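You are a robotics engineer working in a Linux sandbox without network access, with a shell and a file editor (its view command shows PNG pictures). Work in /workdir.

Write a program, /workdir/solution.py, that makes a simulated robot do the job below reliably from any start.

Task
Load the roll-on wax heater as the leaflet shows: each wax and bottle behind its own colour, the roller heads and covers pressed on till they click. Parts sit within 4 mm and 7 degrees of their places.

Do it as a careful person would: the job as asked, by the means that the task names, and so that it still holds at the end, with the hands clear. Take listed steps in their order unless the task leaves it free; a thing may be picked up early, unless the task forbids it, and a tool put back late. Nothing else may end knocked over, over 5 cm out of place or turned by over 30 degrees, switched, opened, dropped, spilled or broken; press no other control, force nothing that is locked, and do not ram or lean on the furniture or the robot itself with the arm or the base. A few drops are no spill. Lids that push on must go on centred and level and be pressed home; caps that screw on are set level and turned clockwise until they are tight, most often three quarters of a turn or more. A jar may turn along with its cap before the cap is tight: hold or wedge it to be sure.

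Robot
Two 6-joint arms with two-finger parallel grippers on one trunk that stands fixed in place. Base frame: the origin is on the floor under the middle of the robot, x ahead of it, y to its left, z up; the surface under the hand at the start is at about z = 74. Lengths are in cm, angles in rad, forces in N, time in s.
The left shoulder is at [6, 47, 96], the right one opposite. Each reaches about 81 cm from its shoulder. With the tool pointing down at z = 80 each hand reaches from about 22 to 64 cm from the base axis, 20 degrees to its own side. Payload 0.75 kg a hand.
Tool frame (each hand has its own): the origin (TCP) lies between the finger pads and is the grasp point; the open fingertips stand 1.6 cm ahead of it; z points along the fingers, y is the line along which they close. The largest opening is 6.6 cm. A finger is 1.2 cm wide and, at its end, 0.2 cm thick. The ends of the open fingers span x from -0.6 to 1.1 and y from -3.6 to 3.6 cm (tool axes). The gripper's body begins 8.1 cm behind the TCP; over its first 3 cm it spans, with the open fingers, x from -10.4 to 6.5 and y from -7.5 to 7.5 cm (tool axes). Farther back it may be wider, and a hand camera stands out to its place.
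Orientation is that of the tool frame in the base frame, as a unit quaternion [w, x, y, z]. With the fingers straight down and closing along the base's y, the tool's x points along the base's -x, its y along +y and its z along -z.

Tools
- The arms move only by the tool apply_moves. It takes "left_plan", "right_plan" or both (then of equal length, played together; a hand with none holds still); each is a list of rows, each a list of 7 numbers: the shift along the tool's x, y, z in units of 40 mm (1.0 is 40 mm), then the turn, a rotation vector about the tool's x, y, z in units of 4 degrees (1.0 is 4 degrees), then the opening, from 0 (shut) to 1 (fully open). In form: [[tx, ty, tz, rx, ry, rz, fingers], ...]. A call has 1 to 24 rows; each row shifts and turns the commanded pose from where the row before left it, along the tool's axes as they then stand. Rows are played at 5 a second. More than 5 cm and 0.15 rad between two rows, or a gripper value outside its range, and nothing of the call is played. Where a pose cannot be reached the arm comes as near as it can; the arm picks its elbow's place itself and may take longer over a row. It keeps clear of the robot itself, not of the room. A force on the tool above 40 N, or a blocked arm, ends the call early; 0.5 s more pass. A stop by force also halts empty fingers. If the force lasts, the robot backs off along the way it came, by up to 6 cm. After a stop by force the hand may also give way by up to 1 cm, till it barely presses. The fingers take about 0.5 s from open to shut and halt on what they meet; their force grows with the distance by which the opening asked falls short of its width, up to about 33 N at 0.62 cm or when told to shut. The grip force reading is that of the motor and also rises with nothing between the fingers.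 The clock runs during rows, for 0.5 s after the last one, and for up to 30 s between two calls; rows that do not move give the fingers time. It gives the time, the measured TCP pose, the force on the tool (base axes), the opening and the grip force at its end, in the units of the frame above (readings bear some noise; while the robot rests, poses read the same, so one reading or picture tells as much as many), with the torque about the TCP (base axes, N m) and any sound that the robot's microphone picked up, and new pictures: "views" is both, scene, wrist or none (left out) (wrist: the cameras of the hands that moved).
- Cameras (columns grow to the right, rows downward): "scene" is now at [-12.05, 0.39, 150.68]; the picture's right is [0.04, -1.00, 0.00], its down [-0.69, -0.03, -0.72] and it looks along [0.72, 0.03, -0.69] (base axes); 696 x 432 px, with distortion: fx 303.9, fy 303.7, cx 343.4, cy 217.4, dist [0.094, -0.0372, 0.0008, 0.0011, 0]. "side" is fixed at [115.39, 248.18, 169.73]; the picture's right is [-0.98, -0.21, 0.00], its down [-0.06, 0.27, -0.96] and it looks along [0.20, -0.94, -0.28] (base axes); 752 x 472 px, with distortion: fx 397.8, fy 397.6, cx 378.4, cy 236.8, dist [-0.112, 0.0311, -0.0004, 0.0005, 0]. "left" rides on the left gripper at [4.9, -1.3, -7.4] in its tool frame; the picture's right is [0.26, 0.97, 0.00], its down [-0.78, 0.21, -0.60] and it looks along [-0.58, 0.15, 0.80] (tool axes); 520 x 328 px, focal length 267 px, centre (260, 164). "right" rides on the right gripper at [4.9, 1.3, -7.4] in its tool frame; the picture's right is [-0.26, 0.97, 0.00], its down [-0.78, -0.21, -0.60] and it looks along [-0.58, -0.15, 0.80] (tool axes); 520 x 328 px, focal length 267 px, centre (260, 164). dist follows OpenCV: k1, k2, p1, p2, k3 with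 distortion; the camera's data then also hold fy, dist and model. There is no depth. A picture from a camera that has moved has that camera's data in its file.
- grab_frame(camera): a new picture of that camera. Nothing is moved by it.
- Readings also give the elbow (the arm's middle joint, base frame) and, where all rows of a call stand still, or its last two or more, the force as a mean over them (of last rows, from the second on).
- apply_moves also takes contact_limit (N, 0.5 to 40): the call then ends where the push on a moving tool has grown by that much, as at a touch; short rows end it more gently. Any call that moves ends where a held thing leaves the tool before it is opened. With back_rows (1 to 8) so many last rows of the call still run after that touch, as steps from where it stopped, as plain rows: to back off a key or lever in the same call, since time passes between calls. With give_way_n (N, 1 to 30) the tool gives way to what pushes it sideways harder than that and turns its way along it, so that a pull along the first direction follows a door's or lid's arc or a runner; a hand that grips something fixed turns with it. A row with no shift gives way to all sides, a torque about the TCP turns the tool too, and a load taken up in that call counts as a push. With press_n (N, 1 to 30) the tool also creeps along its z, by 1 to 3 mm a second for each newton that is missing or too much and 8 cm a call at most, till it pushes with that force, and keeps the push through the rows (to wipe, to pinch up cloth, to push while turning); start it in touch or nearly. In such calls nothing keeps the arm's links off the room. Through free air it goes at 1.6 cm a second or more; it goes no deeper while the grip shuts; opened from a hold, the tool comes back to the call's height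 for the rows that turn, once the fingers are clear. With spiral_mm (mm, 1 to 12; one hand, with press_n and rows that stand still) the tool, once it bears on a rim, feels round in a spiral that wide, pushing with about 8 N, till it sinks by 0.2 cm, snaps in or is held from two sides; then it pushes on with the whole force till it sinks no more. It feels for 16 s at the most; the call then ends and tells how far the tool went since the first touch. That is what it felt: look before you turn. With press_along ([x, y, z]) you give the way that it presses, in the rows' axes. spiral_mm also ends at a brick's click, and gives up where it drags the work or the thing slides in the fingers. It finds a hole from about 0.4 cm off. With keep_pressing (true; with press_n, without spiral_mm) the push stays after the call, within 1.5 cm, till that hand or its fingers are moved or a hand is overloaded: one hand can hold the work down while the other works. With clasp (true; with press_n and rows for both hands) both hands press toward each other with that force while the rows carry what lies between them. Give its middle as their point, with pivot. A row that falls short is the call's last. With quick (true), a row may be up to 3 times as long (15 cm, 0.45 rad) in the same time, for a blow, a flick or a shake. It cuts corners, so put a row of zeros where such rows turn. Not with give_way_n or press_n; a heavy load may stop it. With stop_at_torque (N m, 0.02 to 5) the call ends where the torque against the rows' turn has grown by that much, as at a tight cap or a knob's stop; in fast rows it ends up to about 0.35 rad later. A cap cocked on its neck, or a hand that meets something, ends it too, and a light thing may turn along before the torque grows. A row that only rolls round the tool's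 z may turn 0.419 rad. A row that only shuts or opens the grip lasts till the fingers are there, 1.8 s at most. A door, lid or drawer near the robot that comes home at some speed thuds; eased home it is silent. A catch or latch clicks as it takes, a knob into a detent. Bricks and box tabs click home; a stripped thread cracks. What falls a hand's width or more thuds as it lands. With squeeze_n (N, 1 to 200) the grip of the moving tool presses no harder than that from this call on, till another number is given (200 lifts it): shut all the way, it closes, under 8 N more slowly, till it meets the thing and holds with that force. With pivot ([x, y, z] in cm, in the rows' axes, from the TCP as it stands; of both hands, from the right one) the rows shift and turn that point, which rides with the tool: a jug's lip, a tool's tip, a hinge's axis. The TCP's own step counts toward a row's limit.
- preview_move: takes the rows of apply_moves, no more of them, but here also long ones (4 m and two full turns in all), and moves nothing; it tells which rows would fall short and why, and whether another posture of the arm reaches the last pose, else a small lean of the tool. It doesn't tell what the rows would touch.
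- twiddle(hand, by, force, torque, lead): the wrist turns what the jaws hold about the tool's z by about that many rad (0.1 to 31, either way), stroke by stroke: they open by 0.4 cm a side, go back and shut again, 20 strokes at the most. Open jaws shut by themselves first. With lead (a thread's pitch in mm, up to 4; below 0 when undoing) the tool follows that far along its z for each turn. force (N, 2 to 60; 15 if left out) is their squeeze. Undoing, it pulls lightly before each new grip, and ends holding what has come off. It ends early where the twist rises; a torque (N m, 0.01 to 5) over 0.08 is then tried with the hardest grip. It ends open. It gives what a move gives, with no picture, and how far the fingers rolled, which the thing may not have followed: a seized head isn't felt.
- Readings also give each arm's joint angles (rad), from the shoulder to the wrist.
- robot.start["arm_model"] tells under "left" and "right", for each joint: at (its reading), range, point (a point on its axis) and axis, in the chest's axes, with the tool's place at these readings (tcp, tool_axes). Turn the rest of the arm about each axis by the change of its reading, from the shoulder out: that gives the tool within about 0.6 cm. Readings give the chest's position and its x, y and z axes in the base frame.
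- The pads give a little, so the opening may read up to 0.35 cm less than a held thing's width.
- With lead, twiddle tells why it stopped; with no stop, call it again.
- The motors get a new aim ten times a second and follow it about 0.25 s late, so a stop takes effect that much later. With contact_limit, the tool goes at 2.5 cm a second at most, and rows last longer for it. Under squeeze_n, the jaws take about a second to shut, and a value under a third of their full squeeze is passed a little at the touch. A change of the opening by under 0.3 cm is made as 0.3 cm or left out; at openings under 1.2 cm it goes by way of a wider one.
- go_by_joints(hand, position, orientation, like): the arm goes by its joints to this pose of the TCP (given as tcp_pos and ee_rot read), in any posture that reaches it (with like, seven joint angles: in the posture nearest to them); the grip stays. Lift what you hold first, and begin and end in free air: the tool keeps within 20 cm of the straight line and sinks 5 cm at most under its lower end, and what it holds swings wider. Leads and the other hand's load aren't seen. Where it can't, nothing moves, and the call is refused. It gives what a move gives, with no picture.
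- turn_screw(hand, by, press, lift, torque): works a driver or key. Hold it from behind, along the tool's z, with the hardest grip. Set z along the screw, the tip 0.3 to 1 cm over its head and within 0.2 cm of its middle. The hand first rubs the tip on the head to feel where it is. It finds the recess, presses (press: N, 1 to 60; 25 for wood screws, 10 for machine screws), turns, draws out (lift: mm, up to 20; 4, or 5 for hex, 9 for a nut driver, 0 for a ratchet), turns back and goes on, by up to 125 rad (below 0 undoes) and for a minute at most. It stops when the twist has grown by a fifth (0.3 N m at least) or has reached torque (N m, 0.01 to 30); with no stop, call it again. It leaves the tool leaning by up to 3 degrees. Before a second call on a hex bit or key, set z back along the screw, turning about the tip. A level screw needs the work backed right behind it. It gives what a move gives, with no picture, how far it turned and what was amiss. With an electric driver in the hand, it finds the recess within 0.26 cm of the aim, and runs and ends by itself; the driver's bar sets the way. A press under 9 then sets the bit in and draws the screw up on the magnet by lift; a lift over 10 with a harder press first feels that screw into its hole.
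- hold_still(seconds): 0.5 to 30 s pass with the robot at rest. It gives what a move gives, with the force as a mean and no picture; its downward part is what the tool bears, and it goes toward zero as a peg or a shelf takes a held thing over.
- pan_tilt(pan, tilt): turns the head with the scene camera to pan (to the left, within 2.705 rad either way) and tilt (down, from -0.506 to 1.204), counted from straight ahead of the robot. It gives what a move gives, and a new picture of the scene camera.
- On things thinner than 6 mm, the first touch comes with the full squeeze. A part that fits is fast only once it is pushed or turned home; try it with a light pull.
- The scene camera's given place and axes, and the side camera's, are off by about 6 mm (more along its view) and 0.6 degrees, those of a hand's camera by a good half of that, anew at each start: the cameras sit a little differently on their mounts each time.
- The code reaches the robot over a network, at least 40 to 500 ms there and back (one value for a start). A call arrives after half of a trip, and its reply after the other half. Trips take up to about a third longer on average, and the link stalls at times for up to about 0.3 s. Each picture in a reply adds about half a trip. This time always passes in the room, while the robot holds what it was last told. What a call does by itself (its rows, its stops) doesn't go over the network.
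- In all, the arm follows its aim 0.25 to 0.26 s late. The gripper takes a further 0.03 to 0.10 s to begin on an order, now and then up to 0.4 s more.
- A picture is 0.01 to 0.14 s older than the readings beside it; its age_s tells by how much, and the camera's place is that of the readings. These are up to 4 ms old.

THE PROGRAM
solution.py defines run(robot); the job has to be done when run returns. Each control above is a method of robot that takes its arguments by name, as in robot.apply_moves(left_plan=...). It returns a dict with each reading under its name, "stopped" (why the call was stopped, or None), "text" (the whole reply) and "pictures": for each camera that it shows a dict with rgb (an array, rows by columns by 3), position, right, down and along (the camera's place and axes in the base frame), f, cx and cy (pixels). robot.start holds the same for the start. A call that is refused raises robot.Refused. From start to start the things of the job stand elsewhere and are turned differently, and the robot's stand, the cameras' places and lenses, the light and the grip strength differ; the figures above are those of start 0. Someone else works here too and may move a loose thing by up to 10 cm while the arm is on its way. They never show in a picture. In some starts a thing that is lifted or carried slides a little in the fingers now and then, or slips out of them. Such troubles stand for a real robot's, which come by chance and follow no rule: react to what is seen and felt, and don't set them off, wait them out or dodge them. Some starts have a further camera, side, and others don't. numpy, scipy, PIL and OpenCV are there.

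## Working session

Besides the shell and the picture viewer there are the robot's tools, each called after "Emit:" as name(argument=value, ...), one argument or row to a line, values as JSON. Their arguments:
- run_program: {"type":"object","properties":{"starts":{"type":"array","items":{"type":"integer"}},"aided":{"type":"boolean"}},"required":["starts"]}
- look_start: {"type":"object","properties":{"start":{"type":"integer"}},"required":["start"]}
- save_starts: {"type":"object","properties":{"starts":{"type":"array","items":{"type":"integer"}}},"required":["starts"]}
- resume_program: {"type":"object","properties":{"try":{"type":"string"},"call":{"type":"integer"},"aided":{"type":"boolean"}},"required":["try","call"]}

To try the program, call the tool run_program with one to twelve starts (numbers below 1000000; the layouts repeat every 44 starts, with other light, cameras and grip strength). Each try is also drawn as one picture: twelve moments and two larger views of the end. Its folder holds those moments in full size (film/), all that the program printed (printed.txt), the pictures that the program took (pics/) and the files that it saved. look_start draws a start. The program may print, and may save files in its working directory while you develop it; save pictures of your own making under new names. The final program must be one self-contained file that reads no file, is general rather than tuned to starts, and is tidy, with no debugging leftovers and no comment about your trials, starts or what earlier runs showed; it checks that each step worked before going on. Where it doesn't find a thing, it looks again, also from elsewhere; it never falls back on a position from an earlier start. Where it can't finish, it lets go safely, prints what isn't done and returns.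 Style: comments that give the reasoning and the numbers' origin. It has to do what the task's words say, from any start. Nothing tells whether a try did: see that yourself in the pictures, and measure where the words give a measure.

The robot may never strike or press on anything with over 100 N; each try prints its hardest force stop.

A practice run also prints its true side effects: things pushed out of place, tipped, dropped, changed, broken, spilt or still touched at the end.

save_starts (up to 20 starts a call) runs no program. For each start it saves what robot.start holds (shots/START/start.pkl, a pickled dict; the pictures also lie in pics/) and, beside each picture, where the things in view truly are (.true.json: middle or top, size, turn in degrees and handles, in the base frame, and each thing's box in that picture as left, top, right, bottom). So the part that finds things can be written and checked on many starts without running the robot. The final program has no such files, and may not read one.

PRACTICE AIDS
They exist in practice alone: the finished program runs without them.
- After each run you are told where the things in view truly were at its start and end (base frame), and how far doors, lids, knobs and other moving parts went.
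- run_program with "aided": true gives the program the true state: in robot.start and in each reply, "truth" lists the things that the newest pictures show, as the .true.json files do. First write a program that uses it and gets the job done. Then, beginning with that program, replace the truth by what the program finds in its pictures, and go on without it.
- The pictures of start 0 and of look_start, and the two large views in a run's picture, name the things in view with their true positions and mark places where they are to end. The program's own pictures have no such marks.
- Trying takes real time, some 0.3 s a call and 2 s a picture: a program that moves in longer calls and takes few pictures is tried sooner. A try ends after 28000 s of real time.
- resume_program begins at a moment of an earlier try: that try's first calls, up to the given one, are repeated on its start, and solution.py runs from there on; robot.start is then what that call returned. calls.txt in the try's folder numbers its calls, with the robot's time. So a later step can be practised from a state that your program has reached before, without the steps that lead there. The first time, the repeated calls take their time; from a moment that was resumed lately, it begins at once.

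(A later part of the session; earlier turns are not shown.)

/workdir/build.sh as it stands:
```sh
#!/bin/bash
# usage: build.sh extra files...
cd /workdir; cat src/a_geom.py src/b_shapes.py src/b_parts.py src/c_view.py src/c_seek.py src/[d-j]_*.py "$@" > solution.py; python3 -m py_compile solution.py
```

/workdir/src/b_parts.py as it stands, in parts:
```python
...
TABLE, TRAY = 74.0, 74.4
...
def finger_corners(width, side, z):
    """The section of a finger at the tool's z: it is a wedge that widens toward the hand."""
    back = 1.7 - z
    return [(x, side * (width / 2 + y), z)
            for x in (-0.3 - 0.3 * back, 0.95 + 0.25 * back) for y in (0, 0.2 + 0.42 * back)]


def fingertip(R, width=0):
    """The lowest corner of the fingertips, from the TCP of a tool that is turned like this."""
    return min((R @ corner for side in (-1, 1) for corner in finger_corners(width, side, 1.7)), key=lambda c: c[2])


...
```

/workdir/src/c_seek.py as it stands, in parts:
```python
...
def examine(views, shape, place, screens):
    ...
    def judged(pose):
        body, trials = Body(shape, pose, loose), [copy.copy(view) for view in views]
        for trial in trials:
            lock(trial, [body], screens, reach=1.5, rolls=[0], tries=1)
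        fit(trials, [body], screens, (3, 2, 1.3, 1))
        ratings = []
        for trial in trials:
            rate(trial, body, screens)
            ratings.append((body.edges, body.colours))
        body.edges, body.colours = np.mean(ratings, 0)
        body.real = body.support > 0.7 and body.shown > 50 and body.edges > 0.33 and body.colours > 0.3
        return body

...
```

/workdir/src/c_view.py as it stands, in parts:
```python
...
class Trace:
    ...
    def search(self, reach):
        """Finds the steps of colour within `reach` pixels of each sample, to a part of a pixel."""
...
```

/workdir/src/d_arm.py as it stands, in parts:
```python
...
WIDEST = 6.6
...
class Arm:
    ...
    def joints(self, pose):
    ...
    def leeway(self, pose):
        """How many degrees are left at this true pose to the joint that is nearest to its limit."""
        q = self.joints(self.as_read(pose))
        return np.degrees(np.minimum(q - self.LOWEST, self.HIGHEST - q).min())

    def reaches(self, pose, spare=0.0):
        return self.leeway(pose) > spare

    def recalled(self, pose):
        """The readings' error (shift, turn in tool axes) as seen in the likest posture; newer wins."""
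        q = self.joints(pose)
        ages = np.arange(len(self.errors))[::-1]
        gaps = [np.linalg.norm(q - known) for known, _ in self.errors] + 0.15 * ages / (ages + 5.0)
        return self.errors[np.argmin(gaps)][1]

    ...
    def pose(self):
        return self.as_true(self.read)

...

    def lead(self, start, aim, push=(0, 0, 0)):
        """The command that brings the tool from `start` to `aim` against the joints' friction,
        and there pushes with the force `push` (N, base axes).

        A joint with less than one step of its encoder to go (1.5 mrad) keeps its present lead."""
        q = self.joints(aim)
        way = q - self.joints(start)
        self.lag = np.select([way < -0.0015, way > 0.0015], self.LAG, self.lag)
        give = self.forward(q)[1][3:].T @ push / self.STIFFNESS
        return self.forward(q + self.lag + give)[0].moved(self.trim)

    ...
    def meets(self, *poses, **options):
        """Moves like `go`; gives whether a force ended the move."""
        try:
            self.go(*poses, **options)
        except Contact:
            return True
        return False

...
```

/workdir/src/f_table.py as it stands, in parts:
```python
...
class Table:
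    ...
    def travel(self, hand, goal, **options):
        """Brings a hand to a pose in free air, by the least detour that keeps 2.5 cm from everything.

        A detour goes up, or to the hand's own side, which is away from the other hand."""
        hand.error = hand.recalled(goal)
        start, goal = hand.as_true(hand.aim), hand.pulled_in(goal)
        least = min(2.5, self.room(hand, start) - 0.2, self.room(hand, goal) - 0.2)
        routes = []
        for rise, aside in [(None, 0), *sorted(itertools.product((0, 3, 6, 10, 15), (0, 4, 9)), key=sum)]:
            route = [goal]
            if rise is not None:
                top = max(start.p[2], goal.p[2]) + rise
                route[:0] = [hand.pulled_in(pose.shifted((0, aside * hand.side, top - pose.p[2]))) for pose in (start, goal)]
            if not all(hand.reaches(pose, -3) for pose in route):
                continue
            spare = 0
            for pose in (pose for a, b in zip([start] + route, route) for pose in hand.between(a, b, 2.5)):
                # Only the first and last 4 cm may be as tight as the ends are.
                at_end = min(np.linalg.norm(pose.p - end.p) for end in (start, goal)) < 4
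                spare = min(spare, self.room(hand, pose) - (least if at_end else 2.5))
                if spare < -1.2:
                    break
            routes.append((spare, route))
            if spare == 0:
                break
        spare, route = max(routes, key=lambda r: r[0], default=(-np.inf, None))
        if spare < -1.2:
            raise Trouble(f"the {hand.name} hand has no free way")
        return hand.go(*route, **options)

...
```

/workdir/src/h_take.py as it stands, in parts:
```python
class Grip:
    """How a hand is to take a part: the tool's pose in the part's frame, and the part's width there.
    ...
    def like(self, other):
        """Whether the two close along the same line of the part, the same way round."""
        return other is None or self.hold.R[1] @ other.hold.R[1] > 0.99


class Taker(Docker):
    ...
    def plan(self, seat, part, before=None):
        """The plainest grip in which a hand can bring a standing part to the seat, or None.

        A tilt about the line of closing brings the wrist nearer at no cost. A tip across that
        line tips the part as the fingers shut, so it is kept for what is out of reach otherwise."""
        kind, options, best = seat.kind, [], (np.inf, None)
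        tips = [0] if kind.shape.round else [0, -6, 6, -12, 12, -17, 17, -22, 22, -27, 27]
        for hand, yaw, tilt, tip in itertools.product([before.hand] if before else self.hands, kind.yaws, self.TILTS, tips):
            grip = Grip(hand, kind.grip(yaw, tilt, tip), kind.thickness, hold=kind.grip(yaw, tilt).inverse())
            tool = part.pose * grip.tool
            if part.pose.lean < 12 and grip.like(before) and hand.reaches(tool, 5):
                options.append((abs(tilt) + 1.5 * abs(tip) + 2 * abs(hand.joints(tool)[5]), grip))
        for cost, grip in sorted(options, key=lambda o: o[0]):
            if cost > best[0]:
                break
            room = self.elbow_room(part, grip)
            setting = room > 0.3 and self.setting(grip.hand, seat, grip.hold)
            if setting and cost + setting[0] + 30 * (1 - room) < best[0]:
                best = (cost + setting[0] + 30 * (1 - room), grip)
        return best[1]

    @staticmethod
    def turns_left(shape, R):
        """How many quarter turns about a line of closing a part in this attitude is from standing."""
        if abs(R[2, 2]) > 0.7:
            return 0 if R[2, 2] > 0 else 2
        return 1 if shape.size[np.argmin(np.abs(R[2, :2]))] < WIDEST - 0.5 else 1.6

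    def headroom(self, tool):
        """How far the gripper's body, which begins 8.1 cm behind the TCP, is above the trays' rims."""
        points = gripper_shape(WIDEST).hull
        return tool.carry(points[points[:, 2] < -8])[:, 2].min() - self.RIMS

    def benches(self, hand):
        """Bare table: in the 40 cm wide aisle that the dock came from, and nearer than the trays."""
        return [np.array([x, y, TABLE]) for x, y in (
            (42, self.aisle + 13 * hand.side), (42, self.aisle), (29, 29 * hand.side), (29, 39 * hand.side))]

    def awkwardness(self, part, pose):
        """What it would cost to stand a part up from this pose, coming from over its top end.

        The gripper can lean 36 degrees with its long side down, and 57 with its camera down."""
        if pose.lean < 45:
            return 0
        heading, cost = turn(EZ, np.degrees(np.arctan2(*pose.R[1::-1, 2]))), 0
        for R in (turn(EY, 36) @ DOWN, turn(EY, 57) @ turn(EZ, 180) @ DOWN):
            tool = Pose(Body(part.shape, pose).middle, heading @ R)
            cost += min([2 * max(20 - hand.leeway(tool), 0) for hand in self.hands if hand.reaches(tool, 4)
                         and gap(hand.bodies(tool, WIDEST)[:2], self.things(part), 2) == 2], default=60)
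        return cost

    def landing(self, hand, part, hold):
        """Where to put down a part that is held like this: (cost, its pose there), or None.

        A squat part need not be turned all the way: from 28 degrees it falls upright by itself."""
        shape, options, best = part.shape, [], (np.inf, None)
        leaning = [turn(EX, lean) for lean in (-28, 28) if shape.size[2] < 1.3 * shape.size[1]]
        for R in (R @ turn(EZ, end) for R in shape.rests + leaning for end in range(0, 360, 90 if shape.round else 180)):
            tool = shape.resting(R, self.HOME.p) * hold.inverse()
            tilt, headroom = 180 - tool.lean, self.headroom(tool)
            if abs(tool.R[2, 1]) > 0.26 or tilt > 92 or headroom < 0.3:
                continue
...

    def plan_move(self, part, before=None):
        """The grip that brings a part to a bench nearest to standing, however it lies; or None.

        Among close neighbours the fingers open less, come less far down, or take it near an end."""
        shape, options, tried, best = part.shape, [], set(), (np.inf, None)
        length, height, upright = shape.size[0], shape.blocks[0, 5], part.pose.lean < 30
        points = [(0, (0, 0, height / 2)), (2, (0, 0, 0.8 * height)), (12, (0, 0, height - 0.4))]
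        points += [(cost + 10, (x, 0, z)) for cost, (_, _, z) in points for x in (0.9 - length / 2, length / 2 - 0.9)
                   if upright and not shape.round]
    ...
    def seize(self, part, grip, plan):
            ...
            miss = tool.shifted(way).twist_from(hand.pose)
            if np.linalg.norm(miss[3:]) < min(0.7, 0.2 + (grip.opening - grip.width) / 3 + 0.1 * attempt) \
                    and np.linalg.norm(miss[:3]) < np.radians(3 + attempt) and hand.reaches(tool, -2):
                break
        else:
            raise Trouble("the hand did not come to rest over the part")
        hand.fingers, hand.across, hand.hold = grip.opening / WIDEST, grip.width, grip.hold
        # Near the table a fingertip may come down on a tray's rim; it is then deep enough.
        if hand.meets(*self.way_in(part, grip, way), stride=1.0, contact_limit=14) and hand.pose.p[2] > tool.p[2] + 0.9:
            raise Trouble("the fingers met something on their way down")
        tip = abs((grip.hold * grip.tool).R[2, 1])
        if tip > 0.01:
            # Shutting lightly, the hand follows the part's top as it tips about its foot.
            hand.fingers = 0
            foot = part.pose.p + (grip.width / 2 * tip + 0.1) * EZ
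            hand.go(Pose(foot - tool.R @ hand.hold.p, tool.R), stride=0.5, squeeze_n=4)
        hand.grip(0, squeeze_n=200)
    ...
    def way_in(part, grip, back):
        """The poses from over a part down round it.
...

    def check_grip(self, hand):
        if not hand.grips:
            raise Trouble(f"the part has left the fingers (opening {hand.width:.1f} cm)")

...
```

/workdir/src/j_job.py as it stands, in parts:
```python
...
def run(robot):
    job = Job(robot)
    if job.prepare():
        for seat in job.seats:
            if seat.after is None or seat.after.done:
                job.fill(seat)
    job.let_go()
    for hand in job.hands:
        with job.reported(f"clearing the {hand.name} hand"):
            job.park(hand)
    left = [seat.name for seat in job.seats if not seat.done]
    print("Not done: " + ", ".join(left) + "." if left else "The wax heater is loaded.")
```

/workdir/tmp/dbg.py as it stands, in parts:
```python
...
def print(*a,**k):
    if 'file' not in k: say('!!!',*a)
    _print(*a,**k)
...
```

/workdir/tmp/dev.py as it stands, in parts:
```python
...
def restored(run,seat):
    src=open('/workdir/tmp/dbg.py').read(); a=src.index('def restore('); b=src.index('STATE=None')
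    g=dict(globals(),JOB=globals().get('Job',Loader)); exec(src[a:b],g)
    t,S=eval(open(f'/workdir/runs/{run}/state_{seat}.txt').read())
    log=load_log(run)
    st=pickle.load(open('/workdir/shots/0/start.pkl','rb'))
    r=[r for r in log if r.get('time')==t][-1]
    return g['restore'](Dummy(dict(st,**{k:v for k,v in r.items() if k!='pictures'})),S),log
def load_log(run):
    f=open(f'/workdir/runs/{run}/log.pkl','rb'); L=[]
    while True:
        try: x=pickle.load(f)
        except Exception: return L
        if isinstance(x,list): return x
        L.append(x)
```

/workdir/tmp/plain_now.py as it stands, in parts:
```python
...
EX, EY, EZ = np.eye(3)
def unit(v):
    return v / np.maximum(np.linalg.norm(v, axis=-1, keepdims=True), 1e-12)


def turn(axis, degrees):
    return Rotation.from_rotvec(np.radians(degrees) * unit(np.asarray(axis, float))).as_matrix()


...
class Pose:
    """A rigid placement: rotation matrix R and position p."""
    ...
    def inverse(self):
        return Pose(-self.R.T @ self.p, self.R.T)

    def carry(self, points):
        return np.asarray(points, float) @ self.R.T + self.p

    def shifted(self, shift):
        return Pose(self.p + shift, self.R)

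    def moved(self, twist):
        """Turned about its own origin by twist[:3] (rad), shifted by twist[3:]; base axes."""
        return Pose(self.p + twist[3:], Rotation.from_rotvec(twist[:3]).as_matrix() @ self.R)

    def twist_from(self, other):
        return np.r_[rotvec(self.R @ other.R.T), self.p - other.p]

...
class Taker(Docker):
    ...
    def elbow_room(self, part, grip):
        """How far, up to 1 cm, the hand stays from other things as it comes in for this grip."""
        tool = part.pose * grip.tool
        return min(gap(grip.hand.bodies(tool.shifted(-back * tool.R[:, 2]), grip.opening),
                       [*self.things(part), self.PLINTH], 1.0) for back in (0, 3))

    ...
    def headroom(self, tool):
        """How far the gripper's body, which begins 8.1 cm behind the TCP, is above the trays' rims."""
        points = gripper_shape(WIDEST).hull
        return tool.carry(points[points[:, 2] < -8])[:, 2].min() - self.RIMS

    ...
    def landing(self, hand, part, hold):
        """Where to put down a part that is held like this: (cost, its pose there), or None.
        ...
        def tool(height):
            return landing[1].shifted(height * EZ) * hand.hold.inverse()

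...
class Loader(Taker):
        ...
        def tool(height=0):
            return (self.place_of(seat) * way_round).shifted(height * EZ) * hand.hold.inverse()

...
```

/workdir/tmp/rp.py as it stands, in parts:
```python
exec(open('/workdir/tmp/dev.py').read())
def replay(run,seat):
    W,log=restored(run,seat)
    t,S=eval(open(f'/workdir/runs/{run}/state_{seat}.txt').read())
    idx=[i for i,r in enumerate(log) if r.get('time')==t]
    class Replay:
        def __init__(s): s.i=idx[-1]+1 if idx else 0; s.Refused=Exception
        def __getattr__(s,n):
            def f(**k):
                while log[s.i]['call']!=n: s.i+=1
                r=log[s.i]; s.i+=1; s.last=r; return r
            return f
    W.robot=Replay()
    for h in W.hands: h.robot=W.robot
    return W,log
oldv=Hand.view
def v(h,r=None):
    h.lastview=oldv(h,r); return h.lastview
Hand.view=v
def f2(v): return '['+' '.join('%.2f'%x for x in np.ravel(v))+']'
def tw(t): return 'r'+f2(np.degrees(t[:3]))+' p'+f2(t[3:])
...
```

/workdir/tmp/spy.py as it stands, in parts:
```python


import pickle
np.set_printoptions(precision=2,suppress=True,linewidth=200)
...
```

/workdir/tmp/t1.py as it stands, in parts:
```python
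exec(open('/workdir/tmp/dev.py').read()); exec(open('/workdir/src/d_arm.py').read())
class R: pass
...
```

```bash
cd /workdir && cat > tmp/sub.py <<'E'
def sub(p,a,b):
    s=open(p).read(); assert s.count(a)==1,(p,a,s.count(a)); open(p,'w').write(s.replace(a,b))
E
python3 - <<'E'
exec(open('tmp/sub.py').read())
sub('src/c_seek.py','''        body.real = body.support > 0.7 and body.shown > 50 and body.edges > 0.33 and body.colours > 0.3
''','''        # The rim of a tray or the leaflet's print can bring these two shares up to 1.0 together.
        body.real = body.support + body.edges > 1.04 and body.shown > 50 and body.colours > 0.3
''')
sub('src/j_job.py','''        for seat in job.seats:
            if seat.after is None or seat.after.done:
''','''        # A part that was hemmed in may be free once the others are gone, hence a second round.
        for seat in 2 * job.seats:
            if not seat.done and (seat.after is None or seat.after.done):
''')
E
cat tmp/res.py; python3 tmp/res.py 021_start4 aloe_cartridge 'FIRST=2; NSEATS=3'; ./build.sh tmp/spy.py tmp/dbg.py tmp/x5.py
```

```text
# usage: res.py run_dir seat_name [extra lines]  -> writes tmp/x5.py and tells the call to resume from
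import sys,re
t,S=eval(open(f'/workdir/runs/{sys.argv[1]}/state_{sys.argv[2]}.txt').read())
open('/workdir/tmp/x5.py','w').write(f'STATE={S!r}\n'+'\n'.join(sys.argv[3:])+'\n')
print([l for l in open(f'/workdir/runs/{sys.argv[1]}/calls.txt') if abs(float(l.split()[1])-t)<.06][-1:],t)
['350 1296.9 s apply_moves\n'] 1296.9
```

Emit:
resume_program(
  try="021_start4",
  call=350,
  aided=true,
)

```text
start 4: the program ran to its end; ended at 1553 s after 56 calls; force stops 0; side effects: none; picture: runs/022_start4/film.png
truly, at the start (base frame, cm): wax heater dock middle [55.0, 2.8, 75.7], turned 66.0 degrees; wax hand piece middle [49.7, 42.6, 78.7], turned -100.0 degrees; honey wax cartridge middle [57.8, -33.6, 79.7], turned -84.0 degrees; wax hand piece middle [56.6, 41.9, 78.7], turned -97.0 degrees; rose wax cartridge middle [64.7, -33.5, 79.7], turned -88.0 degrees; wax hand piece middle [63.5, 41.2, 78.7], turned -94.0 degrees; aloe wax cartridge middle [50.9, -33.7, 79.7], turned -92.0 degrees; wax cleanser bottle middle [42.9, 43.6, 79.2], turned -106.0 degrees; wax oil bottle middle [44.0, -34.1, 79.2], turned -79.0 degrees; roller head middle [43.8, -23.1, 75.8], turned -94.0 degrees; heater cover middle [41.8, 32.6, 77.4], turned -92.0 degrees; roller head middle [50.7, -23.0, 75.8], turned -88.0 degrees; heater cover middle [48.7, 31.9, 77.4], turned -97.0 degrees; roller head middle [57.6, -22.9, 75.8], turned -82.0 degrees; heater cover middle [55.5, 31.2, 77.4], turned -102.0 degrees; wax tray middle [54.2, -28.2, 74.6], turned -89.0 degrees
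truly, at the end (base frame, cm): wax heater dock middle [27.8, 1.0, 75.7], turned -89.0 degrees; wax hand piece middle [28.6, 8.9, 79.6], turned 91.0 degrees; honey wax cartridge middle [57.8, -33.6, 79.7], turned -84.0 degrees; wax hand piece middle [28.7, 1.0, 79.6], turned 91.0 degrees; rose wax cartridge middle [64.7, -33.5, 79.7], turned -88.0 degrees; wax hand piece middle [42.8, 1.5, 75.9], turned -26.0 degrees; aloe wax cartridge middle [50.9, -33.7, 79.7], turned -92.0 degrees; wax cleanser bottle middle [42.9, 43.6, 79.2], turned -106.0 degrees; wax oil bottle middle [44.0, -34.1, 79.2], turned -79.0 degrees; roller head middle [43.8, -23.1, 75.8], turned -94.0 degrees; heater cover middle [41.8, 32.6, 77.4], turned -92.0 degrees; roller head middle [50.7, -23.0, 75.8], turned -88.0 degrees; heater cover middle [48.7, 31.9, 77.4], turned -97.0 degrees; roller head middle [57.6, -22.9, 75.8], turned -82.0 degrees; heater cover middle [55.5, 31.2, 77.4], turned -102.0 degrees; heater tray middle [52.6, 37.1, 74.6], turned -96.0 degrees
aloe hand piece: the fingers met something on their way down
aloe hand piece: the fingers met something on their way down
aloe hand piece: a pose is beyond the left arm's reach
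aloe hand piece: a pose is beyond the right arm's reach
aloe hand piece: a pose is beyond the right arm's reach
aloe hand piece: a part is no longer where it was
aloe hand piece: a pose is beyond the right arm's reach
not done: ['aloe hand piece']
```

```bash
cd /workdir && cut -c1-220 runs/022_start4/debug.txt; cat > tmp/t62.py <<'E'
exec(open('/workdir/tmp/rp.py').read())
run=sys.argv[1]; log=load_log(run)
for i in range(int(sys.argv[2]),int(sys.argv[3])):
    r=log[i]
    if 'time' not in r: continue
    h='left' if 'left_plan' in r['args'] else 'right'
    p=tool(r,h); t=[ (x['centre'],x['yaw'],x['tilt']) for x in r.get('truth') or [] if sys.argv[4] in x['name'] and np.linalg.norm(np.array(x['centre'])-p.p)<15]
    print(i+1,h,f2(p.p),'z',f2(p.R[:,2]),'y',f2(p.R[:,1]),'F',r[h+'_force'],r[h+'_opening'],(r['stopped'] or '')[:70],list(r['pictures']),t)
E
python3 tmp/t62.py 022_start4 0 12 piece
```

```text
#0 SEAT aloe hand piece t 1296.9 cpu 1
  #0 seize plan_move left [40.55 3.05 75.73] lean 89 tool tilt 12 w 6.4/6.6 true [40.4, 3.2, 75.9] tilt 90 yaw -32.0
  #1 confirm True r[-0.00 -0.00 0.98] p[-0.26 0.04 0.04] err [-0.00 -0.00 -0.08] [0.53 -3.41 -1.10]
  #2 confirm True r[-0.00 0.01 -0.52] p[0.23 0.15 0.02] err [-0.00 -0.00 -0.05] [-0.42 -3.00 -1.24]
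  #3 confirm True r[-0.01 0.00 0.14] p[0.03 -0.03 0.02] err [-0.00 -0.01 -0.12] [-0.31 -2.95 -1.17]
  #4 TROUBLE the left arm: stopped in row 12 (left hand): the force on the tool changed by as much as was asked 
!!! aloe hand piece: the fingers met something on their way down
  #5 seize plan_move left [40.59 3.19 75.81] lean 89 tool tilt 12 w 6.4/6.6 true [41.1, 2.7, 75.9] tilt 90 yaw -29.0
  #6 confirm True r[0.00 0.01 3.10] p[0.31 -0.85 0.01] err [-0.01 -0.00 -0.09] [-0.15 -4.11 -1.08]
  #7 confirm True r[-0.00 -0.01 -0.07] p[0.13 0.39 0.00] err [-0.00 -0.00 -0.03] [0.04 -3.53 -1.05]
  #8 confirm True r[-0.01 0.01 -0.09] p[0.05 0.05 0.01] err [-0.00 -0.00 -0.04] [-0.23 -3.02 -1.04]
  #9 confirm True r[-0.00 0.00 -0.03] p[0.02 0.04 0.01] err [-0.00 -0.00 -0.03] [-0.45 -2.77 -1.05]
  #10 TROUBLE the left arm: stopped in row 12 (left hand): the force on the tool changed by as much as was asked 
!!! aloe hand piece: the fingers met something on their way down
#13 dock [26.99 0.79 74.00] -89.4 [([27.8, 1.0, 75.7], -89.0)]
  #14 seize plan_move left [41.29 2.71 75.85] lean 89 tool tilt 12 w 6.4/6.6 true [42.8, 1.5, 75.9] tilt 90 yaw -26.0
  #15 confirm True r[-0.00 0.00 2.53] p[1.30 -1.51 0.02] err [-0.00 0.00 -0.08] [-0.27 3.75 -0.96]
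  #16 confirm True r[-0.00 0.01 -0.41] p[0.23 0.51 -0.02] err [-0.00 -0.00 0.10] [0.22 2.16 -0.75]
  #17 confirm True r[0.00 0.00 0.38] p[-0.04 0.04 -0.01] err [-0.00 -0.00 0.08] [0.53 1.99 -0.72]
  #18 confirm True r[0.00 -0.00 0.01] p[0.01 0.02 -0.01] err [-0.00 -0.01 0.06] [0.48 1.89 -0.69]
!!! aloe hand piece: a pose is beyond the left arm's reach
#21 dock [26.99 0.79 74.00] -89.4 [([27.8, 1.0, 75.7], -89.0)]
  #22 seize plan_move right [42.96 1.68 75.83] lean 89 tool tilt 24 w 6.4/6.6 true [42.8, 1.5, 75.9] tilt 90 yaw -26.0
  #24 confirm True r[0.02 -0.00 0.14] p[-0.32 -0.51 0.06] err [0.00 -0.00 -0.11] [-1.12 -3.06 0.29]
  #25 confirm True r[-0.05 0.02 0.21] p[-0.22 0.78 0.08] err [0.00 -0.00 -0.15] [-0.93 -1.92 0.40]
  #26 confirm True r[-0.01 0.01 -0.09] p[0.02 -0.04 0.03] err [-0.00 0.00 -0.20] [-0.99 -1.52 0.35]
!!! aloe hand piece: a pose is beyond the right arm's reach
#30 dock [26.99 0.79 74.00] -89.4 [([27.8, 1.0, 75.7], -89.0)]
  #31 seize plan_move right [42.45 1.91 76.00] lean 89 tool tilt 24 w 6.4/6.6 true [42.8, 1.5, 75.9] tilt 90 yaw -26.0
  #33 confirm True r[0.02 -0.01 -0.18] p[0.04 -0.86 -0.01] err [0.00 -0.00 0.01] [-1.23 -4.00 0.24]
  #34 confirm True r[-0.03 0.01 0.22] p[-0.05 0.88 0.02] err [0.00 -0.00 -0.08] [-1.31 -1.97 0.25]
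  #35 confirm True r[-0.03 0.01 0.03] p[0.02 0.01 0.06] err [0.00 -0.00 -0.10] [-1.03 -1.51 0.38]
!!! aloe hand piece: a pose is beyond the right arm's reach
#39 dock [27.00 0.79 74.00] -89.4 [([27.8, 1.0, 75.7], -89.0)]
  #40 seize plan_move right [42.46 1.94 76.07] lean 89 tool tilt 24 w 6.4/6.6 true [42.8, 1.5, 75.9] tilt 90 yaw -26.0
  #42 confirm False [('[42.46 1.94 76.07]', True)]
!!! aloe hand piece: a part is no longer where it was
#45 dock [26.99 0.79 74.00] -89.4 [([27.8, 1.0, 75.7], -89.0)]
  #47-49 inspect [42.87 1.65 76.02] lean 90 sc 0.80 -> [42.98 1.33 75.77] lean 89 sup 0.76 true [42.8, 1.5, 75.9] tilt 90 yaw -26.0
  #49 seize plan_move right [42.98 1.33 75.77] lean 89 tool tilt 24 w 6.4/6.6 true [42.8, 1.5, 75.9] tilt 90 yaw -26.0
  #51 confirm True r[0.01 -0.01 0.08] p[-0.64 -0.38 0.01] err [-0.00 0.00 -0.04] [-0.91 -4.89 0.36]
  #52 confirm True r[-0.06 0.04 0.25] p[0.08 0.99 0.08] err [0.00 -0.00 -0.15] [-1.94 -2.38 -0.13]
  #53 confirm True r[-0.05 0.01 0.03] p[0.00 0.01 0.10] err [0.00 -0.00 -0.18] [-0.93 -1.70 0.35]
!!! aloe hand piece: a pose is beyond the right arm's reach
1 left [37.95 1.71 88.90] z [0.13 0.20 -0.97] y [0.82 -0.57 -0.01] F [-2.4, 4.8, -0.4] 6.6  ['left'] [([28.7, 1.0, 79.6], 91.0, 0), ([40.4, 3.2, 75.9], -32.0, 90)]
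2 left [39.88 2.64 80.30] z [0.09 0.13 -0.99] y [0.83 -0.55 0.01] F [-0.4, 0.2, 1.1] 6.6  ['left'] [([28.6, 8.9, 79.6], 91.0, 0), ([28.7, 1.0, 79.6], 91.0, 0), ([40.4, 3.2, 75.9], -32.0, 90)]
3 left [39.92 2.33 80.57] z [0.14 0.22 -0.97] y [0.83 -0.55 -0.01] F [-0.2, -0.1, 0.6] 6.6  ['left'] [([28.6, 8.9, 79.6], 91.0, 0), ([28.7, 1.0, 79.6], 91.0, 0), ([40.4, 3.2, 75.9], -32.0, 90)]
4 left [40.79 2.13 78.89] z [0.25 0.14 -0.96] y [0.83 -0.54 0.13] F [1.6, -4.2, 5.7] 6.6 stopped in row 12 (left hand): the force on the tool changed by as muc [] [([28.6, 8.9, 79.6], 91.0, 0), ([28.7, 1.0, 79.6], 91.0, 0), ([41.1, 2.7, 76.3], -31.0, 90)]
5 left [41.10 2.38 83.95] z [0.35 0.08 -0.93] y [0.81 -0.52 0.26] F [4.5, -6.8, -1.5] 6.6  [] [([28.6, 8.9, 79.6], 91.0, 0), ([28.7, 1.0, 79.6], 91.0, 0), ([41.1, 2.7, 75.9], -29.0, 90)]
6 left [37.78 2.89 88.07] z [0.26 0.16 -0.95] y [0.82 -0.55 0.13] F [0.7, -1.2, -2.0] 6.6  ['left'] [([28.6, 8.9, 79.6], 91.0, 0), ([28.7, 1.0, 79.6], 91.0, 0), ([41.1, 2.7, 75.9], -29.0, 90)]
7 left [41.50 1.88 81.15] z [0.20 0.08 -0.98] y [0.86 -0.50 0.14] F [-2.4, 4.3, 1.0] 6.6  ['left'] [([28.6, 8.9, 79.6], 91.0, 0), ([28.7, 1.0, 79.6], 91.0, 0), ([41.1, 2.7, 75.9], -29.0, 90)]
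8 left [41.32 2.14 80.85] z [0.17 0.09 -0.98] y [0.86 -0.50 0.10] F [-3.3, 5.5, 1.0] 6.6  ['left'] [([28.6, 8.9, 79.6], 91.0, 0), ([28.7, 1.0, 79.6], 91.0, 0), ([41.1, 2.7, 75.9], -29.0, 90)]
9 left [41.28 2.14 80.84] z [0.14 0.10 -0.99] y [0.86 -0.51 0.07] F [-1.9, 3.0, 0.5] 6.6  ['left'] [([28.6, 8.9, 79.6], 91.0, 0), ([28.7, 1.0, 79.6], 91.0, 0), ([41.1, 2.7, 75.9], -29.0, 90)]
10 left [42.63 1.42 78.92] z [0.15 0.07 -0.99] y [0.86 -0.50 0.09] F [2.8, -5.7, 5.1] 6.6 stopped in row 12 (left hand): the force on the tool changed by as muc [] [([28.7, 1.0, 79.6], 91.0, 0), ([42.7, 1.8, 76.6], -27.0, 90)]
11 left [43.47 0.99 84.03] z [0.21 0.02 -0.98] y [0.85 -0.50 0.18] F [6.1, -6.8, -1.4] 6.6  [] [([42.8, 1.5, 75.9], -26.0, 90)]
12 left [22.89 52.11 93.20] z [0.17 -0.07 -0.98] y [0.02 1.00 -0.06] F [0.4, 0.0, -1.6] 6.6  [] []
```

```bash
cd /workdir && cat > tmp/t63.py <<'E'
exec(open('/workdir/tmp/rp.py').read())
import re,collections
log=load_log('022_start4')
for i in (3,9): print(log[i]['stopped'],len(log[i]['args']['left_plan'])); print(np.round(log[i]['args']['left_plan'],2)[-7:,:6])
C=collections.Counter()
for run in sorted(glob.glob('runs/01[89]_*')+glob.glob('runs/02*')):
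    try: L=load_log(run[5:])
    except Exception: continue
    for r in L:
        if r.get('stopped'): C[re.sub(r'-?[\d.]+','#',r['stopped']).replace('left','X').replace('right','X')]+=1
for k,v in C.items(): print(v,k)
E
python3 tmp/t63.py
```

```text
stopped in row 12 (left hand): the force on the tool changed by as much as was asked; the commanded pose now lies on the row's line, as far along as the tool got 12
[[ 0.01  0.2  -0.   -0.01 -0.04 -0.02]
 [ 0.01  0.2  -0.   -0.01 -0.04 -0.02]
 [-0.04 -0.09  0.13  0.01  0.04  0.02]
 [-0.04 -0.09  0.13  0.01  0.04  0.02]
 [ 0.02  0.02  0.21  1.32 -0.07  0.35]
 [ 0.03  0.04  0.16  1.32 -0.07  0.35]
 [ 0.    0.    0.    0.    0.    0.  ]]
stopped in row 12 (left hand): the force on the tool changed by as much as was asked; the commanded pose now lies on the row's line, as far along as the tool got 12
[[ 0.01  0.2  -0.02 -0.01 -0.04 -0.01]
 [ 0.01  0.2  -0.02 -0.01 -0.04 -0.01]
 [-0.03 -0.08  0.15  0.01  0.04  0.01]
 [-0.03 -0.08  0.15  0.01  0.04  0.01]
 [ 0.01  0.04  0.19  1.34 -0.07  0.21]
 [ 0.01  0.06  0.14  1.34 -0.07  0.21]
 [ 0.    0.    0.    0.    0.    0.  ]]
5 stopped in row # (X hand): the held thing X the tool; the commanded pose is now the measured one
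14 stopped in row # (X hand): the force on the tool changed by as much as was asked; the commanded pose now lies on the row's line, as far along as the tool got
1 stopped in row # (X hand): the force on the tool passed its limit at # N (the readings are from after the stop); the commanded pose is now the measured one
7 stopped in row # (X hand): it sank and bears again, or is held from two sides; the commanded pose is now the measured one
```

```bash
cd /workdir && python3 - <<'E'
exec(open('tmp/sub.py').read())
p='src/h_take.py'; s=open(p).read()
old=s[s.index("    def plan_move"):s.index("        for cost, grip in sorted(options, key=lambda o: o[0]):\n            # No single")]
new='''    @staticmethod
    def grasps(part, axis, R):
        """Where a tool that is turned like this in a part's frame can shut along one of its axes:
        (cost, width, TCP). Among close neighbours it comes less far down, or takes it near an end."""
        shape = part.shape
        length, shoulder = shape.size[0], shape.blocks[0, 5]
        if shape.size[axis] > WIDEST - 0.6:
            # A hand piece is too long for the fingers, but the collar on its shoulders is not.
            fits = not shape.clear and R[2, 2] < -0.3
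            return [(20, (length + 5.8) / 2, shoulder * EZ - fingertip(R) * (0, 1, 1))] if fits else []
        points = [(0, (0, 0, shoulder / 2)), (2, (0, 0, 0.8 * shoulder)), (12, (0, 0, shoulder - 0.4))]
        if part.pose.lean < 30 and not shape.round:
            points += [(cost + 10, (x, 0, z)) for cost, (_, _, z) in points for x in (0.9 - length / 2, length / 2 - 0.9)]
        return [(cost, shape.size[axis], np.where(np.arange(3) == axis, shape.size[2] / 2 * EZ, point) - R @ (0.35, 0, 1.1))
                for cost, point in points]

    def plan_move(self, part, before=None):
        """The grip that brings a part to a bench nearest to standing, however it lies; or None."""
        shape, options, tried, best = part.shape, [], set(), (np.inf, None)
        for axis, sign, tilt in itertools.product(range(2 + shape.clear), (1, -1), range(-60, 61, 6)):
            closing = sign * part.pose.R[:, axis]
            if abs(closing[2]) > 0.5:
                continue
            ahead = turn(closing, tilt) @ unit(closing * closing[2] - EZ)
            R = np.c_[np.cross(closing, ahead), closing, ahead]
            for cost, width, point in self.grasps(part, axis, part.pose.R.T @ R):
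                tool = Pose(part.pose.carry(point), R)
                tool = tool.shifted(max(TABLE + 0.5 - (tool.p + fingertip(R, width + 1))[2], 0) * EZ)
                for hand, spare in itertools.product([before.hand] if before else self.hands, (0.9, 0.45)):
                    grip = Grip(hand, part.pose.inverse() * tool, width, spare)
                    if grip.like(before) and all(hand.reaches(tool.shifted(-back * ahead), 1 if before else 4) for back in (0, 5)):
                        options.append((cost + tilt ** 2 / 170 + 50 * (width + 1.6 - grip.opening), grip))
'''
s=s.replace(old,new)
old=s[s.index("    @staticmethod\n    def way_in"):s.index("    def check_grip")]
s=s.replace(old,'')
open(p,'w').write(s)
sub(p,"hand.meets(*self.way_in(part, grip, way), stride=1.0, contact_limit=14)","hand.meets(tool.shifted(0.7 * way), tool, stride=1.0, contact_limit=14)")
sub('src/d_arm.py','''    def lead(self''','''    def catch_up(self):
        """In free air the tool rests within 1 cm and 2 degrees of its aim. If it is farther off,
        a stop has left the command elsewhere than was thought."""
        miss = self.read.twist_from(self.aim)
        if np.linalg.norm(miss[:3]) > np.radians(2) or np.linalg.norm(miss[3:]) > 1:
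            self.command, self.aim = self.command.moved(miss), self.read

    def lead(self''')
sub('src/f_table.py','''        hand.error = hand.recalled(goal)
''','''        hand.catch_up()
        hand.error = hand.recalled(goal)
''')
E
cat > tmp/t64.py <<'E'
# how far from the aim does the tool rest at the start of travels? approximated from debug 'miss' lines with low force
import re,glob,numpy as np
A=[]
for f in glob.glob('runs/021_*/debug.txt')+glob.glob('runs/018_*/debug.txt'):
    for l in open(f):
        m=re.search(r'miss r\[(.*?)\] p\[(.*?)\] F \[(.*?)\]',l)
        if m:
            r,p,F=[np.array(x.split(),float) for x in m.groups()]
            if F[2]<5: A.append((np.linalg.norm(r),np.linalg.norm(p)))
A=np.array(A); print(len(A),np.percentile(A,[50,90,99,99.9],axis=0))
E
python3 tmp/t64.py; python3 tmp/res.py 021_start4 aloe_cartridge 'FIRST=2; NSEATS=3'; ./build.sh tmp/spy.py tmp/dbg.py tmp/x5.py
```

```text
1816 [[0.48072857 0.2625833 ]
 [1.13276211 0.73573022]
 [2.05048186 1.42413688]
 [4.35050222 1.80191251]]
['350 1296.9 s apply_moves\n'] 1296.9
```

Emit:
resume_program(
  try="021_start4",
  call=350,
  aided=true,
)

```text
start 4: the program ran to its end; ended at 1389 s after 16 calls; force stops 0; side effects: none; picture: runs/023_start4/film.png
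truly, at the start (base frame, cm): wax heater dock middle [55.0, 2.8, 75.7], turned 66.0 degrees; wax hand piece middle [49.7, 42.6, 78.7], turned -100.0 degrees; honey wax cartridge middle [57.8, -33.6, 79.7], turned -84.0 degrees; wax hand piece middle [56.6, 41.9, 78.7], turned -97.0 degrees; rose wax cartridge middle [64.7, -33.5, 79.7], turned -88.0 degrees; wax hand piece middle [63.5, 41.2, 78.7], turned -94.0 degrees; aloe wax cartridge middle [50.9, -33.7, 79.7], turned -92.0 degrees; wax cleanser bottle middle [42.9, 43.6, 79.2], turned -106.0 degrees; wax oil bottle middle [44.0, -34.1, 79.2], turned -79.0 degrees; roller head middle [43.8, -23.1, 75.8], turned -94.0 degrees; heater cover middle [41.8, 32.6, 77.4], turned -92.0 degrees; roller head middle [50.7, -23.0, 75.8], turned -88.0 degrees; heater cover middle [48.7, 31.9, 77.4], turned -97.0 degrees; roller head middle [57.6, -22.9, 75.8], turned -82.0 degrees; heater cover middle [55.5, 31.2, 77.4], turned -102.0 degrees; wax tray middle [54.2, -28.2, 74.6], turned -89.0 degrees
truly, at the end (base frame, cm): wax heater dock middle [27.8, 1.0, 75.7], turned -89.0 degrees; wax hand piece middle [28.6, 8.9, 79.6], turned 91.0 degrees; honey wax cartridge middle [57.8, -33.6, 79.7], turned -84.0 degrees; wax hand piece middle [28.7, 1.0, 79.6], turned 91.0 degrees; rose wax cartridge middle [64.7, -33.5, 79.7], turned -88.0 degrees; wax hand piece middle [40.4, 3.2, 75.9], turned -32.0 degrees; aloe wax cartridge middle [50.9, -33.7, 79.7], turned -92.0 degrees; wax cleanser bottle middle [42.9, 43.6, 79.2], turned -106.0 degrees; wax oil bottle middle [44.0, -34.1, 79.2], turned -79.0 degrees; roller head middle [43.8, -23.1, 75.8], turned -94.0 degrees; heater cover middle [41.8, 32.6, 77.4], turned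 -92.0 degrees; roller head middle [50.7, -23.0, 75.8], turned -88.0 degrees; heater cover middle [48.7, 31.9, 77.4], turned -97.0 degrees; roller head middle [57.6, -22.9, 75.8], turned -82.0 degrees; heater cover middle [55.5, 31.2, 77.4], turned -102.0 degrees; heater tray middle [52.6, 37.1, 74.6], turned -96.0 degrees
aloe hand piece: no hand piece can be taken
aloe hand piece: no hand piece can be taken
aloe hand piece: no hand piece can be taken
aloe hand piece: no hand piece can be taken
aloe hand piece: no hand piece can be taken
aloe hand piece: no hand piece can be taken
aloe hand piece: no hand piece can be taken
not done: ['aloe hand piece']
```

```bash
cd /workdir && python3 - <<'E'
exec(open('tmp/sub.py').read())
sub('src/d_arm.py',"rests within 1 cm and 2 degrees","rests within 1.5 cm and 2.5 degrees")
sub('src/d_arm.py',"> np.radians(2) or np.linalg.norm(miss[3:]) > 1:","> np.radians(2.5) or np.linalg.norm(miss[3:]) > 1.5:")
E
sed -n 41,80p tmp/dev.py; cat > tmp/t65.py <<'E'
exec(open('/workdir/tmp/rp.py').read())
W,log=restored('021_start4','aloe_cartridge')
part=[b for b in W.loose if b.pose.lean>45][0]; print(part.middle,part.pose.R[:,2])
for sign in (1,-1):
  for tilt in range(-60,61,12):
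    closing=sign*part.pose.R[:,0]; ahead=turn(closing,tilt)@unit(closing*closing[2]-EZ); R=np.c_[np.cross(closing,ahead),closing,ahead]
    for c,w,p in W.grasps(part,0,part.pose.R.T@R):
        t=Pose(part.pose.carry(p),R)
        for h in W.hands:
            g=Grip(h,part.pose.inverse()*t,w)
            print(sign,tilt,h.name,f2(t.p),'lee %.0f %.0f head %.1f room %.1f'%(h.leeway(t),h.leeway(t.shifted(-5*ahead)),W.headroom(t),W.elbow_room(part,g)),f2(np.degrees(h.joints(t))), h.leeway(t)>0 and W.landing(h,part,g.hold))
E
python3 tmp/t65.py
```

```text
    B=[]
    for t in T:
        if shape_of(t['name']):
            b=Body(shape_of(t['name']),standing(*t['centre'][:2],t['foot_top_z'][0],t['yaw'])); b.name=t['name']; B.append(b)
    return B
def restored(run,seat):
    src=open('/workdir/tmp/dbg.py').read(); a=src.index('def restore('); b=src.index('STATE=None')
    g=dict(globals(),JOB=globals().get('Job',Loader)); exec(src[a:b],g)
    t,S=eval(open(f'/workdir/runs/{run}/state_{seat}.txt').read())
    log=load_log(run)
    st=pickle.load(open('/workdir/shots/0/start.pkl','rb'))
    r=[r for r in log if r.get('time')==t][-1]
    return g['restore'](Dummy(dict(st,**{k:v for k,v in r.items() if k!='pictures'})),S),log
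def load_log(run):
    f=open(f'/workdir/runs/{run}/log.pkl','rb'); L=[]
    while True:
        try: x=pickle.load(f)
        except Exception: return L
        if isinstance(x,list): return x
        L.append(x)
[40.55  3.05 75.73] [-0.55 -0.84  0.01]
1 24 left [37.74 -1.22 76.93] lee -25 -25 head 4.9 room 0.0 [-63.70 90.77 0.00 21.19 100.72 61.24] False
1 24 right [37.74 -1.22 76.93] lee -4 -4 head 4.9 room 0.0 [55.24 53.23 76.44 0.21 26.33 178.14] False
1 36 left [37.63 -1.40 76.58] lee -25 -25 head 1.8 room 0.0 [-66.67 92.95 0.00 30.98 105.97 59.98] False
1 36 right [37.63 -1.40 76.58] lee -12 -11 head 1.8 room 0.0 [55.07 51.23 87.15 5.48 5.64 172.80] False
1 48 left [37.56 -1.51 76.19] lee -25 -25 head -1.3 room 0.0 [-69.03 95.65 0.00 40.58 111.20 59.78] False
1 48 right [37.56 -1.51 76.19] lee -6 -5 head -1.3 room 0.0 [54.89 52.30 94.70 176.04 15.03 2.11] False
1 60 left [37.54 -1.55 75.79] lee -25 -25 head -4.4 room 0.0 [-70.76 98.72 0.00 50.25 116.23 60.65] False
1 60 right [37.54 -1.55 75.79] lee -6 -6 head -4.4 room 0.0 [54.71 56.26 98.89 177.36 35.17 0.60] False
-1 -60 left [37.71 -1.28 76.35] lee -25 -25 head -0.5 room 0.0 [-70.54 98.27 0.00 50.52 116.35 -118.81] False
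-1 -60 right [37.71 -1.28 76.35] lee -14 -14 head -0.5 room 0.0 [54.73 55.56 98.46 177.32 34.04 -179.33] False
-1 -48 left [37.79 -1.14 76.68] lee -25 -25 head 2.0 room 0.0 [-68.72 95.25 0.00 40.80 111.30 -119.69] False
-1 -48 right [37.79 -1.14 76.68] lee -11 -11 head 2.0 room 0.0 [54.92 51.99 93.78 175.78 13.80 -177.60] False
-1 -36 left [37.91 -0.95 76.96] lee -25 -25 head 4.5 room 0.0 [-66.28 92.62 0.00 31.15 106.05 -119.49] False
-1 -36 right [37.91 -0.95 76.96] lee -15 -14 head 4.5 room 0.0 [55.10 51.36 85.78 4.37 6.88 -6.07] False
-1 -24 left [38.06 -0.72 77.19] lee -15 -25 head 6.7 room 0.0 [-63.22 90.53 0.00 21.30 100.77 -118.22] False
-1 -24 right [38.06 -0.72 77.19] lee 6 8 head 6.7 room 0.0 [55.27 53.80 74.62 0.18 27.58 -1.81] (np.float64(33.913324243480815), <__main__.Pose object at 0x7f0639762390>)
```

```bash
cd /workdir && python3 - <<'E'
exec(open('tmp/sub.py').read())
sub('src/h_take.py','''            fits = not shape.clear and R[2, 2] < -0.3
            return [(20, (length + 5.8) / 2, shoulder * EZ - fingertip(R) * (0, 1, 1))] if fits else []
''','''            # Their last 1.4 cm come down beside it, up against the shoulders.
            lead = min(R[2] @ corner for z in (1.7, 0.3) for corner in finger_corners(0, 1, z))
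            point = (0, 0.5 * part.pose.R[2, 1] - R[1] @ (0.35, 0, 1.7), shoulder - lead)
            return [(40 + 40 * max(R[2, 2], -0.4), (length + 5.8) / 2, point)] if not shape.clear and R[2, 2] < 0.15 else []
''')
E
python3 tmp/res.py 021_start4 aloe_cartridge 'FIRST=2; NSEATS=3'; ./build.sh tmp/spy.py tmp/dbg.py tmp/x5.py; sed -i 's/range(-60,61,12)/range(-24,25,6)/' tmp/t65.py; python3 tmp/t65.py | cut -c1-150
```

```text
['350 1296.9 s apply_moves\n'] 1296.9
[40.55  3.05 75.73] [-0.55 -0.84  0.01]
1 -6 left [37.90 -0.95 78.00] lee 11 15 head 10.1 room 0.5 [-54.49 67.51 41.65 -5.79 68.21 70.76] (np.float64(265.43594990762676), <__main__.Pose obje
1 -6 right [37.90 -0.95 78.00] lee -9 -9 head 10.1 room 0.5 [55.55 72.02 32.64 -0.73 81.33 178.93] False
1 0 left [37.88 -0.98 77.97] lee 8 11 head 10.8 room 0.2 [-56.47 69.69 37.11 0.25 72.65 66.65] (np.float64(261.9541798296655), <__main__.Pose object a
1 0 right [37.88 -0.98 77.97] lee -9 -9 head 10.8 room 0.2 [55.51 65.88 44.75 -0.63 69.36 178.93] False
1 6 left [37.87 -1.00 77.92] lee 5 3 head 9.7 room 0.0 [-58.38 72.61 31.59 5.81 77.89 63.46] (np.float64(262.16604600814367), <__main__.Pose object at
1 6 right [37.87 -1.00 77.92] lee -8 -8 head 9.7 room 0.0 [55.45 61.25 54.30 -0.53 58.44 178.87] False
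1 12 left [37.87 -1.01 77.86] lee -0 -8 head 8.4 room 0.0 [-60.19 76.51 24.52 11.00 84.06 61.31] False
1 12 right [37.87 -1.01 77.86] lee -7 -7 head 8.4 room 0.0 [55.40 57.61 62.39 -0.39 47.99 178.76] False
1 18 left [37.81 -1.10 77.78] lee -11 -25 head 7.0 room 0.0 [-61.99 82.81 13.03 16.01 92.44 60.63] False
1 18 right [37.81 -1.10 77.78] lee -6 -6 head 7.0 room 0.0 [55.33 54.61 69.81 -0.18 37.57 178.55] False
1 24 left [37.74 -1.21 77.68] lee -25 -25 head 5.6 room 0.0 [-63.70 90.07 0.00 21.24 101.37 61.50] False
1 24 right [37.74 -1.21 77.68] lee -4 -4 head 5.6 room 0.0 [55.25 52.32 76.44 0.20 27.23 178.17] False
-1 -24 left [38.06 -0.71 77.96] lee -15 -25 head 7.5 room 0.0 [-63.22 89.81 0.00 21.35 101.45 -117.95] False
-1 -24 right [38.06 -0.71 77.96] lee 7 9 head 7.5 room 0.0 [55.28 52.89 74.60 0.17 28.50 -1.79] (np.float64(32.501543916233615), <__main__.Pose object
-1 -18 left [38.14 -0.58 77.99] lee -2 -14 head 8.5 room 0.0 [-61.48 80.51 17.26 16.07 90.45 -119.41] False
-1 -18 right [38.14 -0.58 77.99] lee 17 20 head 8.5 room 0.0 [55.35 55.40 67.73 -0.18 38.87 -1.43] (np.float64(290.6841921829235), <__main__.Pose obje
-1 -12 left [38.17 -0.53 78.01] lee 5 0 head 9.3 room 0.0 [-59.70 75.30 26.68 11.07 83.05 -118.40] (np.float64(262.7379121866218), <__main__.Pose obje
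-1 -12 right [38.17 -0.53 78.01] lee 20 27 head 9.3 room 0.0 [55.41 58.51 60.27 -0.38 49.20 -1.23] (np.float64(295.0256706192945), <__main__.Pose obje
-1 -6 left [38.18 -0.52 78.00] lee 8 8 head 10.1 room 0.1 [-57.86 71.72 33.22 5.85 77.10 -116.11] (np.float64(262.16604600814367), <__main__.Pose obje
-1 -6 right [38.18 -0.52 78.00] lee 16 22 head 10.1 room 0.1 [55.47 62.40 51.85 -0.52 59.74 -1.13] (np.float64(301.41178286206554), <__main__.Pose obj
-1 0 left [38.20 -0.50 77.97] lee 10 14 head 10.8 room 0.4 [-55.93 69.03 38.44 0.24 71.99 -112.81] (np.float64(264.3519868358193), <__main__.Pose obje
-1 0 right [38.20 -0.50 77.97] lee 11 15 head 10.8 room 0.4 [55.52 67.37 41.78 -0.63 70.84 -1.08] (np.float64(314.78696982131913), <__main__.Pose obje
-1 6 left [38.22 -0.47 77.93] lee 12 17 head 9.7 room 0.7 [-53.94 67.03 42.74 -5.84 67.64 -108.62] (np.float64(271.4227166454691), <__main__.Pose obje
-1 6 right [38.22 -0.47 77.93] lee 5 -1 head 9.7 room 0.7 [55.57 74.14 28.52 -0.72 83.32 -1.09] (np.float64(311.9777320475436), <__main__.Pose object 
```

Emit:
resume_program(
  try="021_start4",
  call=350,
  aided=true,
)

```text
start 4: the program ran to its end; ended at 1586 s after 63 calls; force stops 0; side effects: none; picture: runs/024_start4/film.png
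truly, at the start (base frame, cm): wax heater dock middle [55.0, 2.8, 75.7], turned 66.0 degrees; wax hand piece middle [49.7, 42.6, 78.7], turned -100.0 degrees; honey wax cartridge middle [57.8, -33.6, 79.7], turned -84.0 degrees; wax hand piece middle [56.6, 41.9, 78.7], turned -97.0 degrees; rose wax cartridge middle [64.7, -33.5, 79.7], turned -88.0 degrees; wax hand piece middle [63.5, 41.2, 78.7], turned -94.0 degrees; aloe wax cartridge middle [50.9, -33.7, 79.7], turned -92.0 degrees; wax cleanser bottle middle [42.9, 43.6, 79.2], turned -106.0 degrees; wax oil bottle middle [44.0, -34.1, 79.2], turned -79.0 degrees; roller head middle [43.8, -23.1, 75.8], turned -94.0 degrees; heater cover middle [41.8, 32.6, 77.4], turned -92.0 degrees; roller head middle [50.7, -23.0, 75.8], turned -88.0 degrees; heater cover middle [48.7, 31.9, 77.4], turned -97.0 degrees; roller head middle [57.6, -22.9, 75.8], turned -82.0 degrees; heater cover middle [55.5, 31.2, 77.4], turned -102.0 degrees; wax tray middle [54.2, -28.2, 74.6], turned -89.0 degrees
truly, at the end (base frame, cm): wax heater dock middle [27.8, 1.0, 75.7], turned -89.0 degrees; wax hand piece middle [28.6, 8.9, 79.6], turned 91.0 degrees; honey wax cartridge middle [57.8, -33.6, 79.7], turned -84.0 degrees; wax hand piece middle [28.7, 1.0, 79.6], turned 91.0 degrees; rose wax cartridge middle [64.7, -33.5, 79.7], turned -88.0 degrees; wax hand piece middle [41.9, 3.8, 75.9], turned -178.0 degrees; aloe wax cartridge middle [50.9, -33.7, 79.7], turned -92.0 degrees; wax cleanser bottle middle [42.9, 43.6, 79.2], turned -106.0 degrees; wax oil bottle middle [44.0, -34.1, 79.2], turned -79.0 degrees; roller head middle [43.8, -23.1, 75.8], turned -94.0 degrees; heater cover middle [41.8, 32.6, 77.4],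 turned -92.0 degrees; roller head middle [50.7, -23.0, 75.8], turned -88.0 degrees; heater cover middle [48.7, 31.9, 77.4], turned -97.0 degrees; roller head middle [57.6, -22.9, 75.8], turned -82.0 degrees; heater cover middle [55.5, 31.2, 77.4], turned -102.0 degrees; heater tray middle [52.6, 37.1, 74.6], turned -96.0 degrees
aloe hand piece: a part is no longer where it was
aloe hand piece: a part is no longer where it was
aloe hand piece: a part is no longer where it was
aloe hand piece: a part is no longer where it was
aloe hand piece: a part is no longer where it was
aloe hand piece: a part is no longer where it was
aloe hand piece: a part is no longer where it was
not done: ['aloe hand piece']
```

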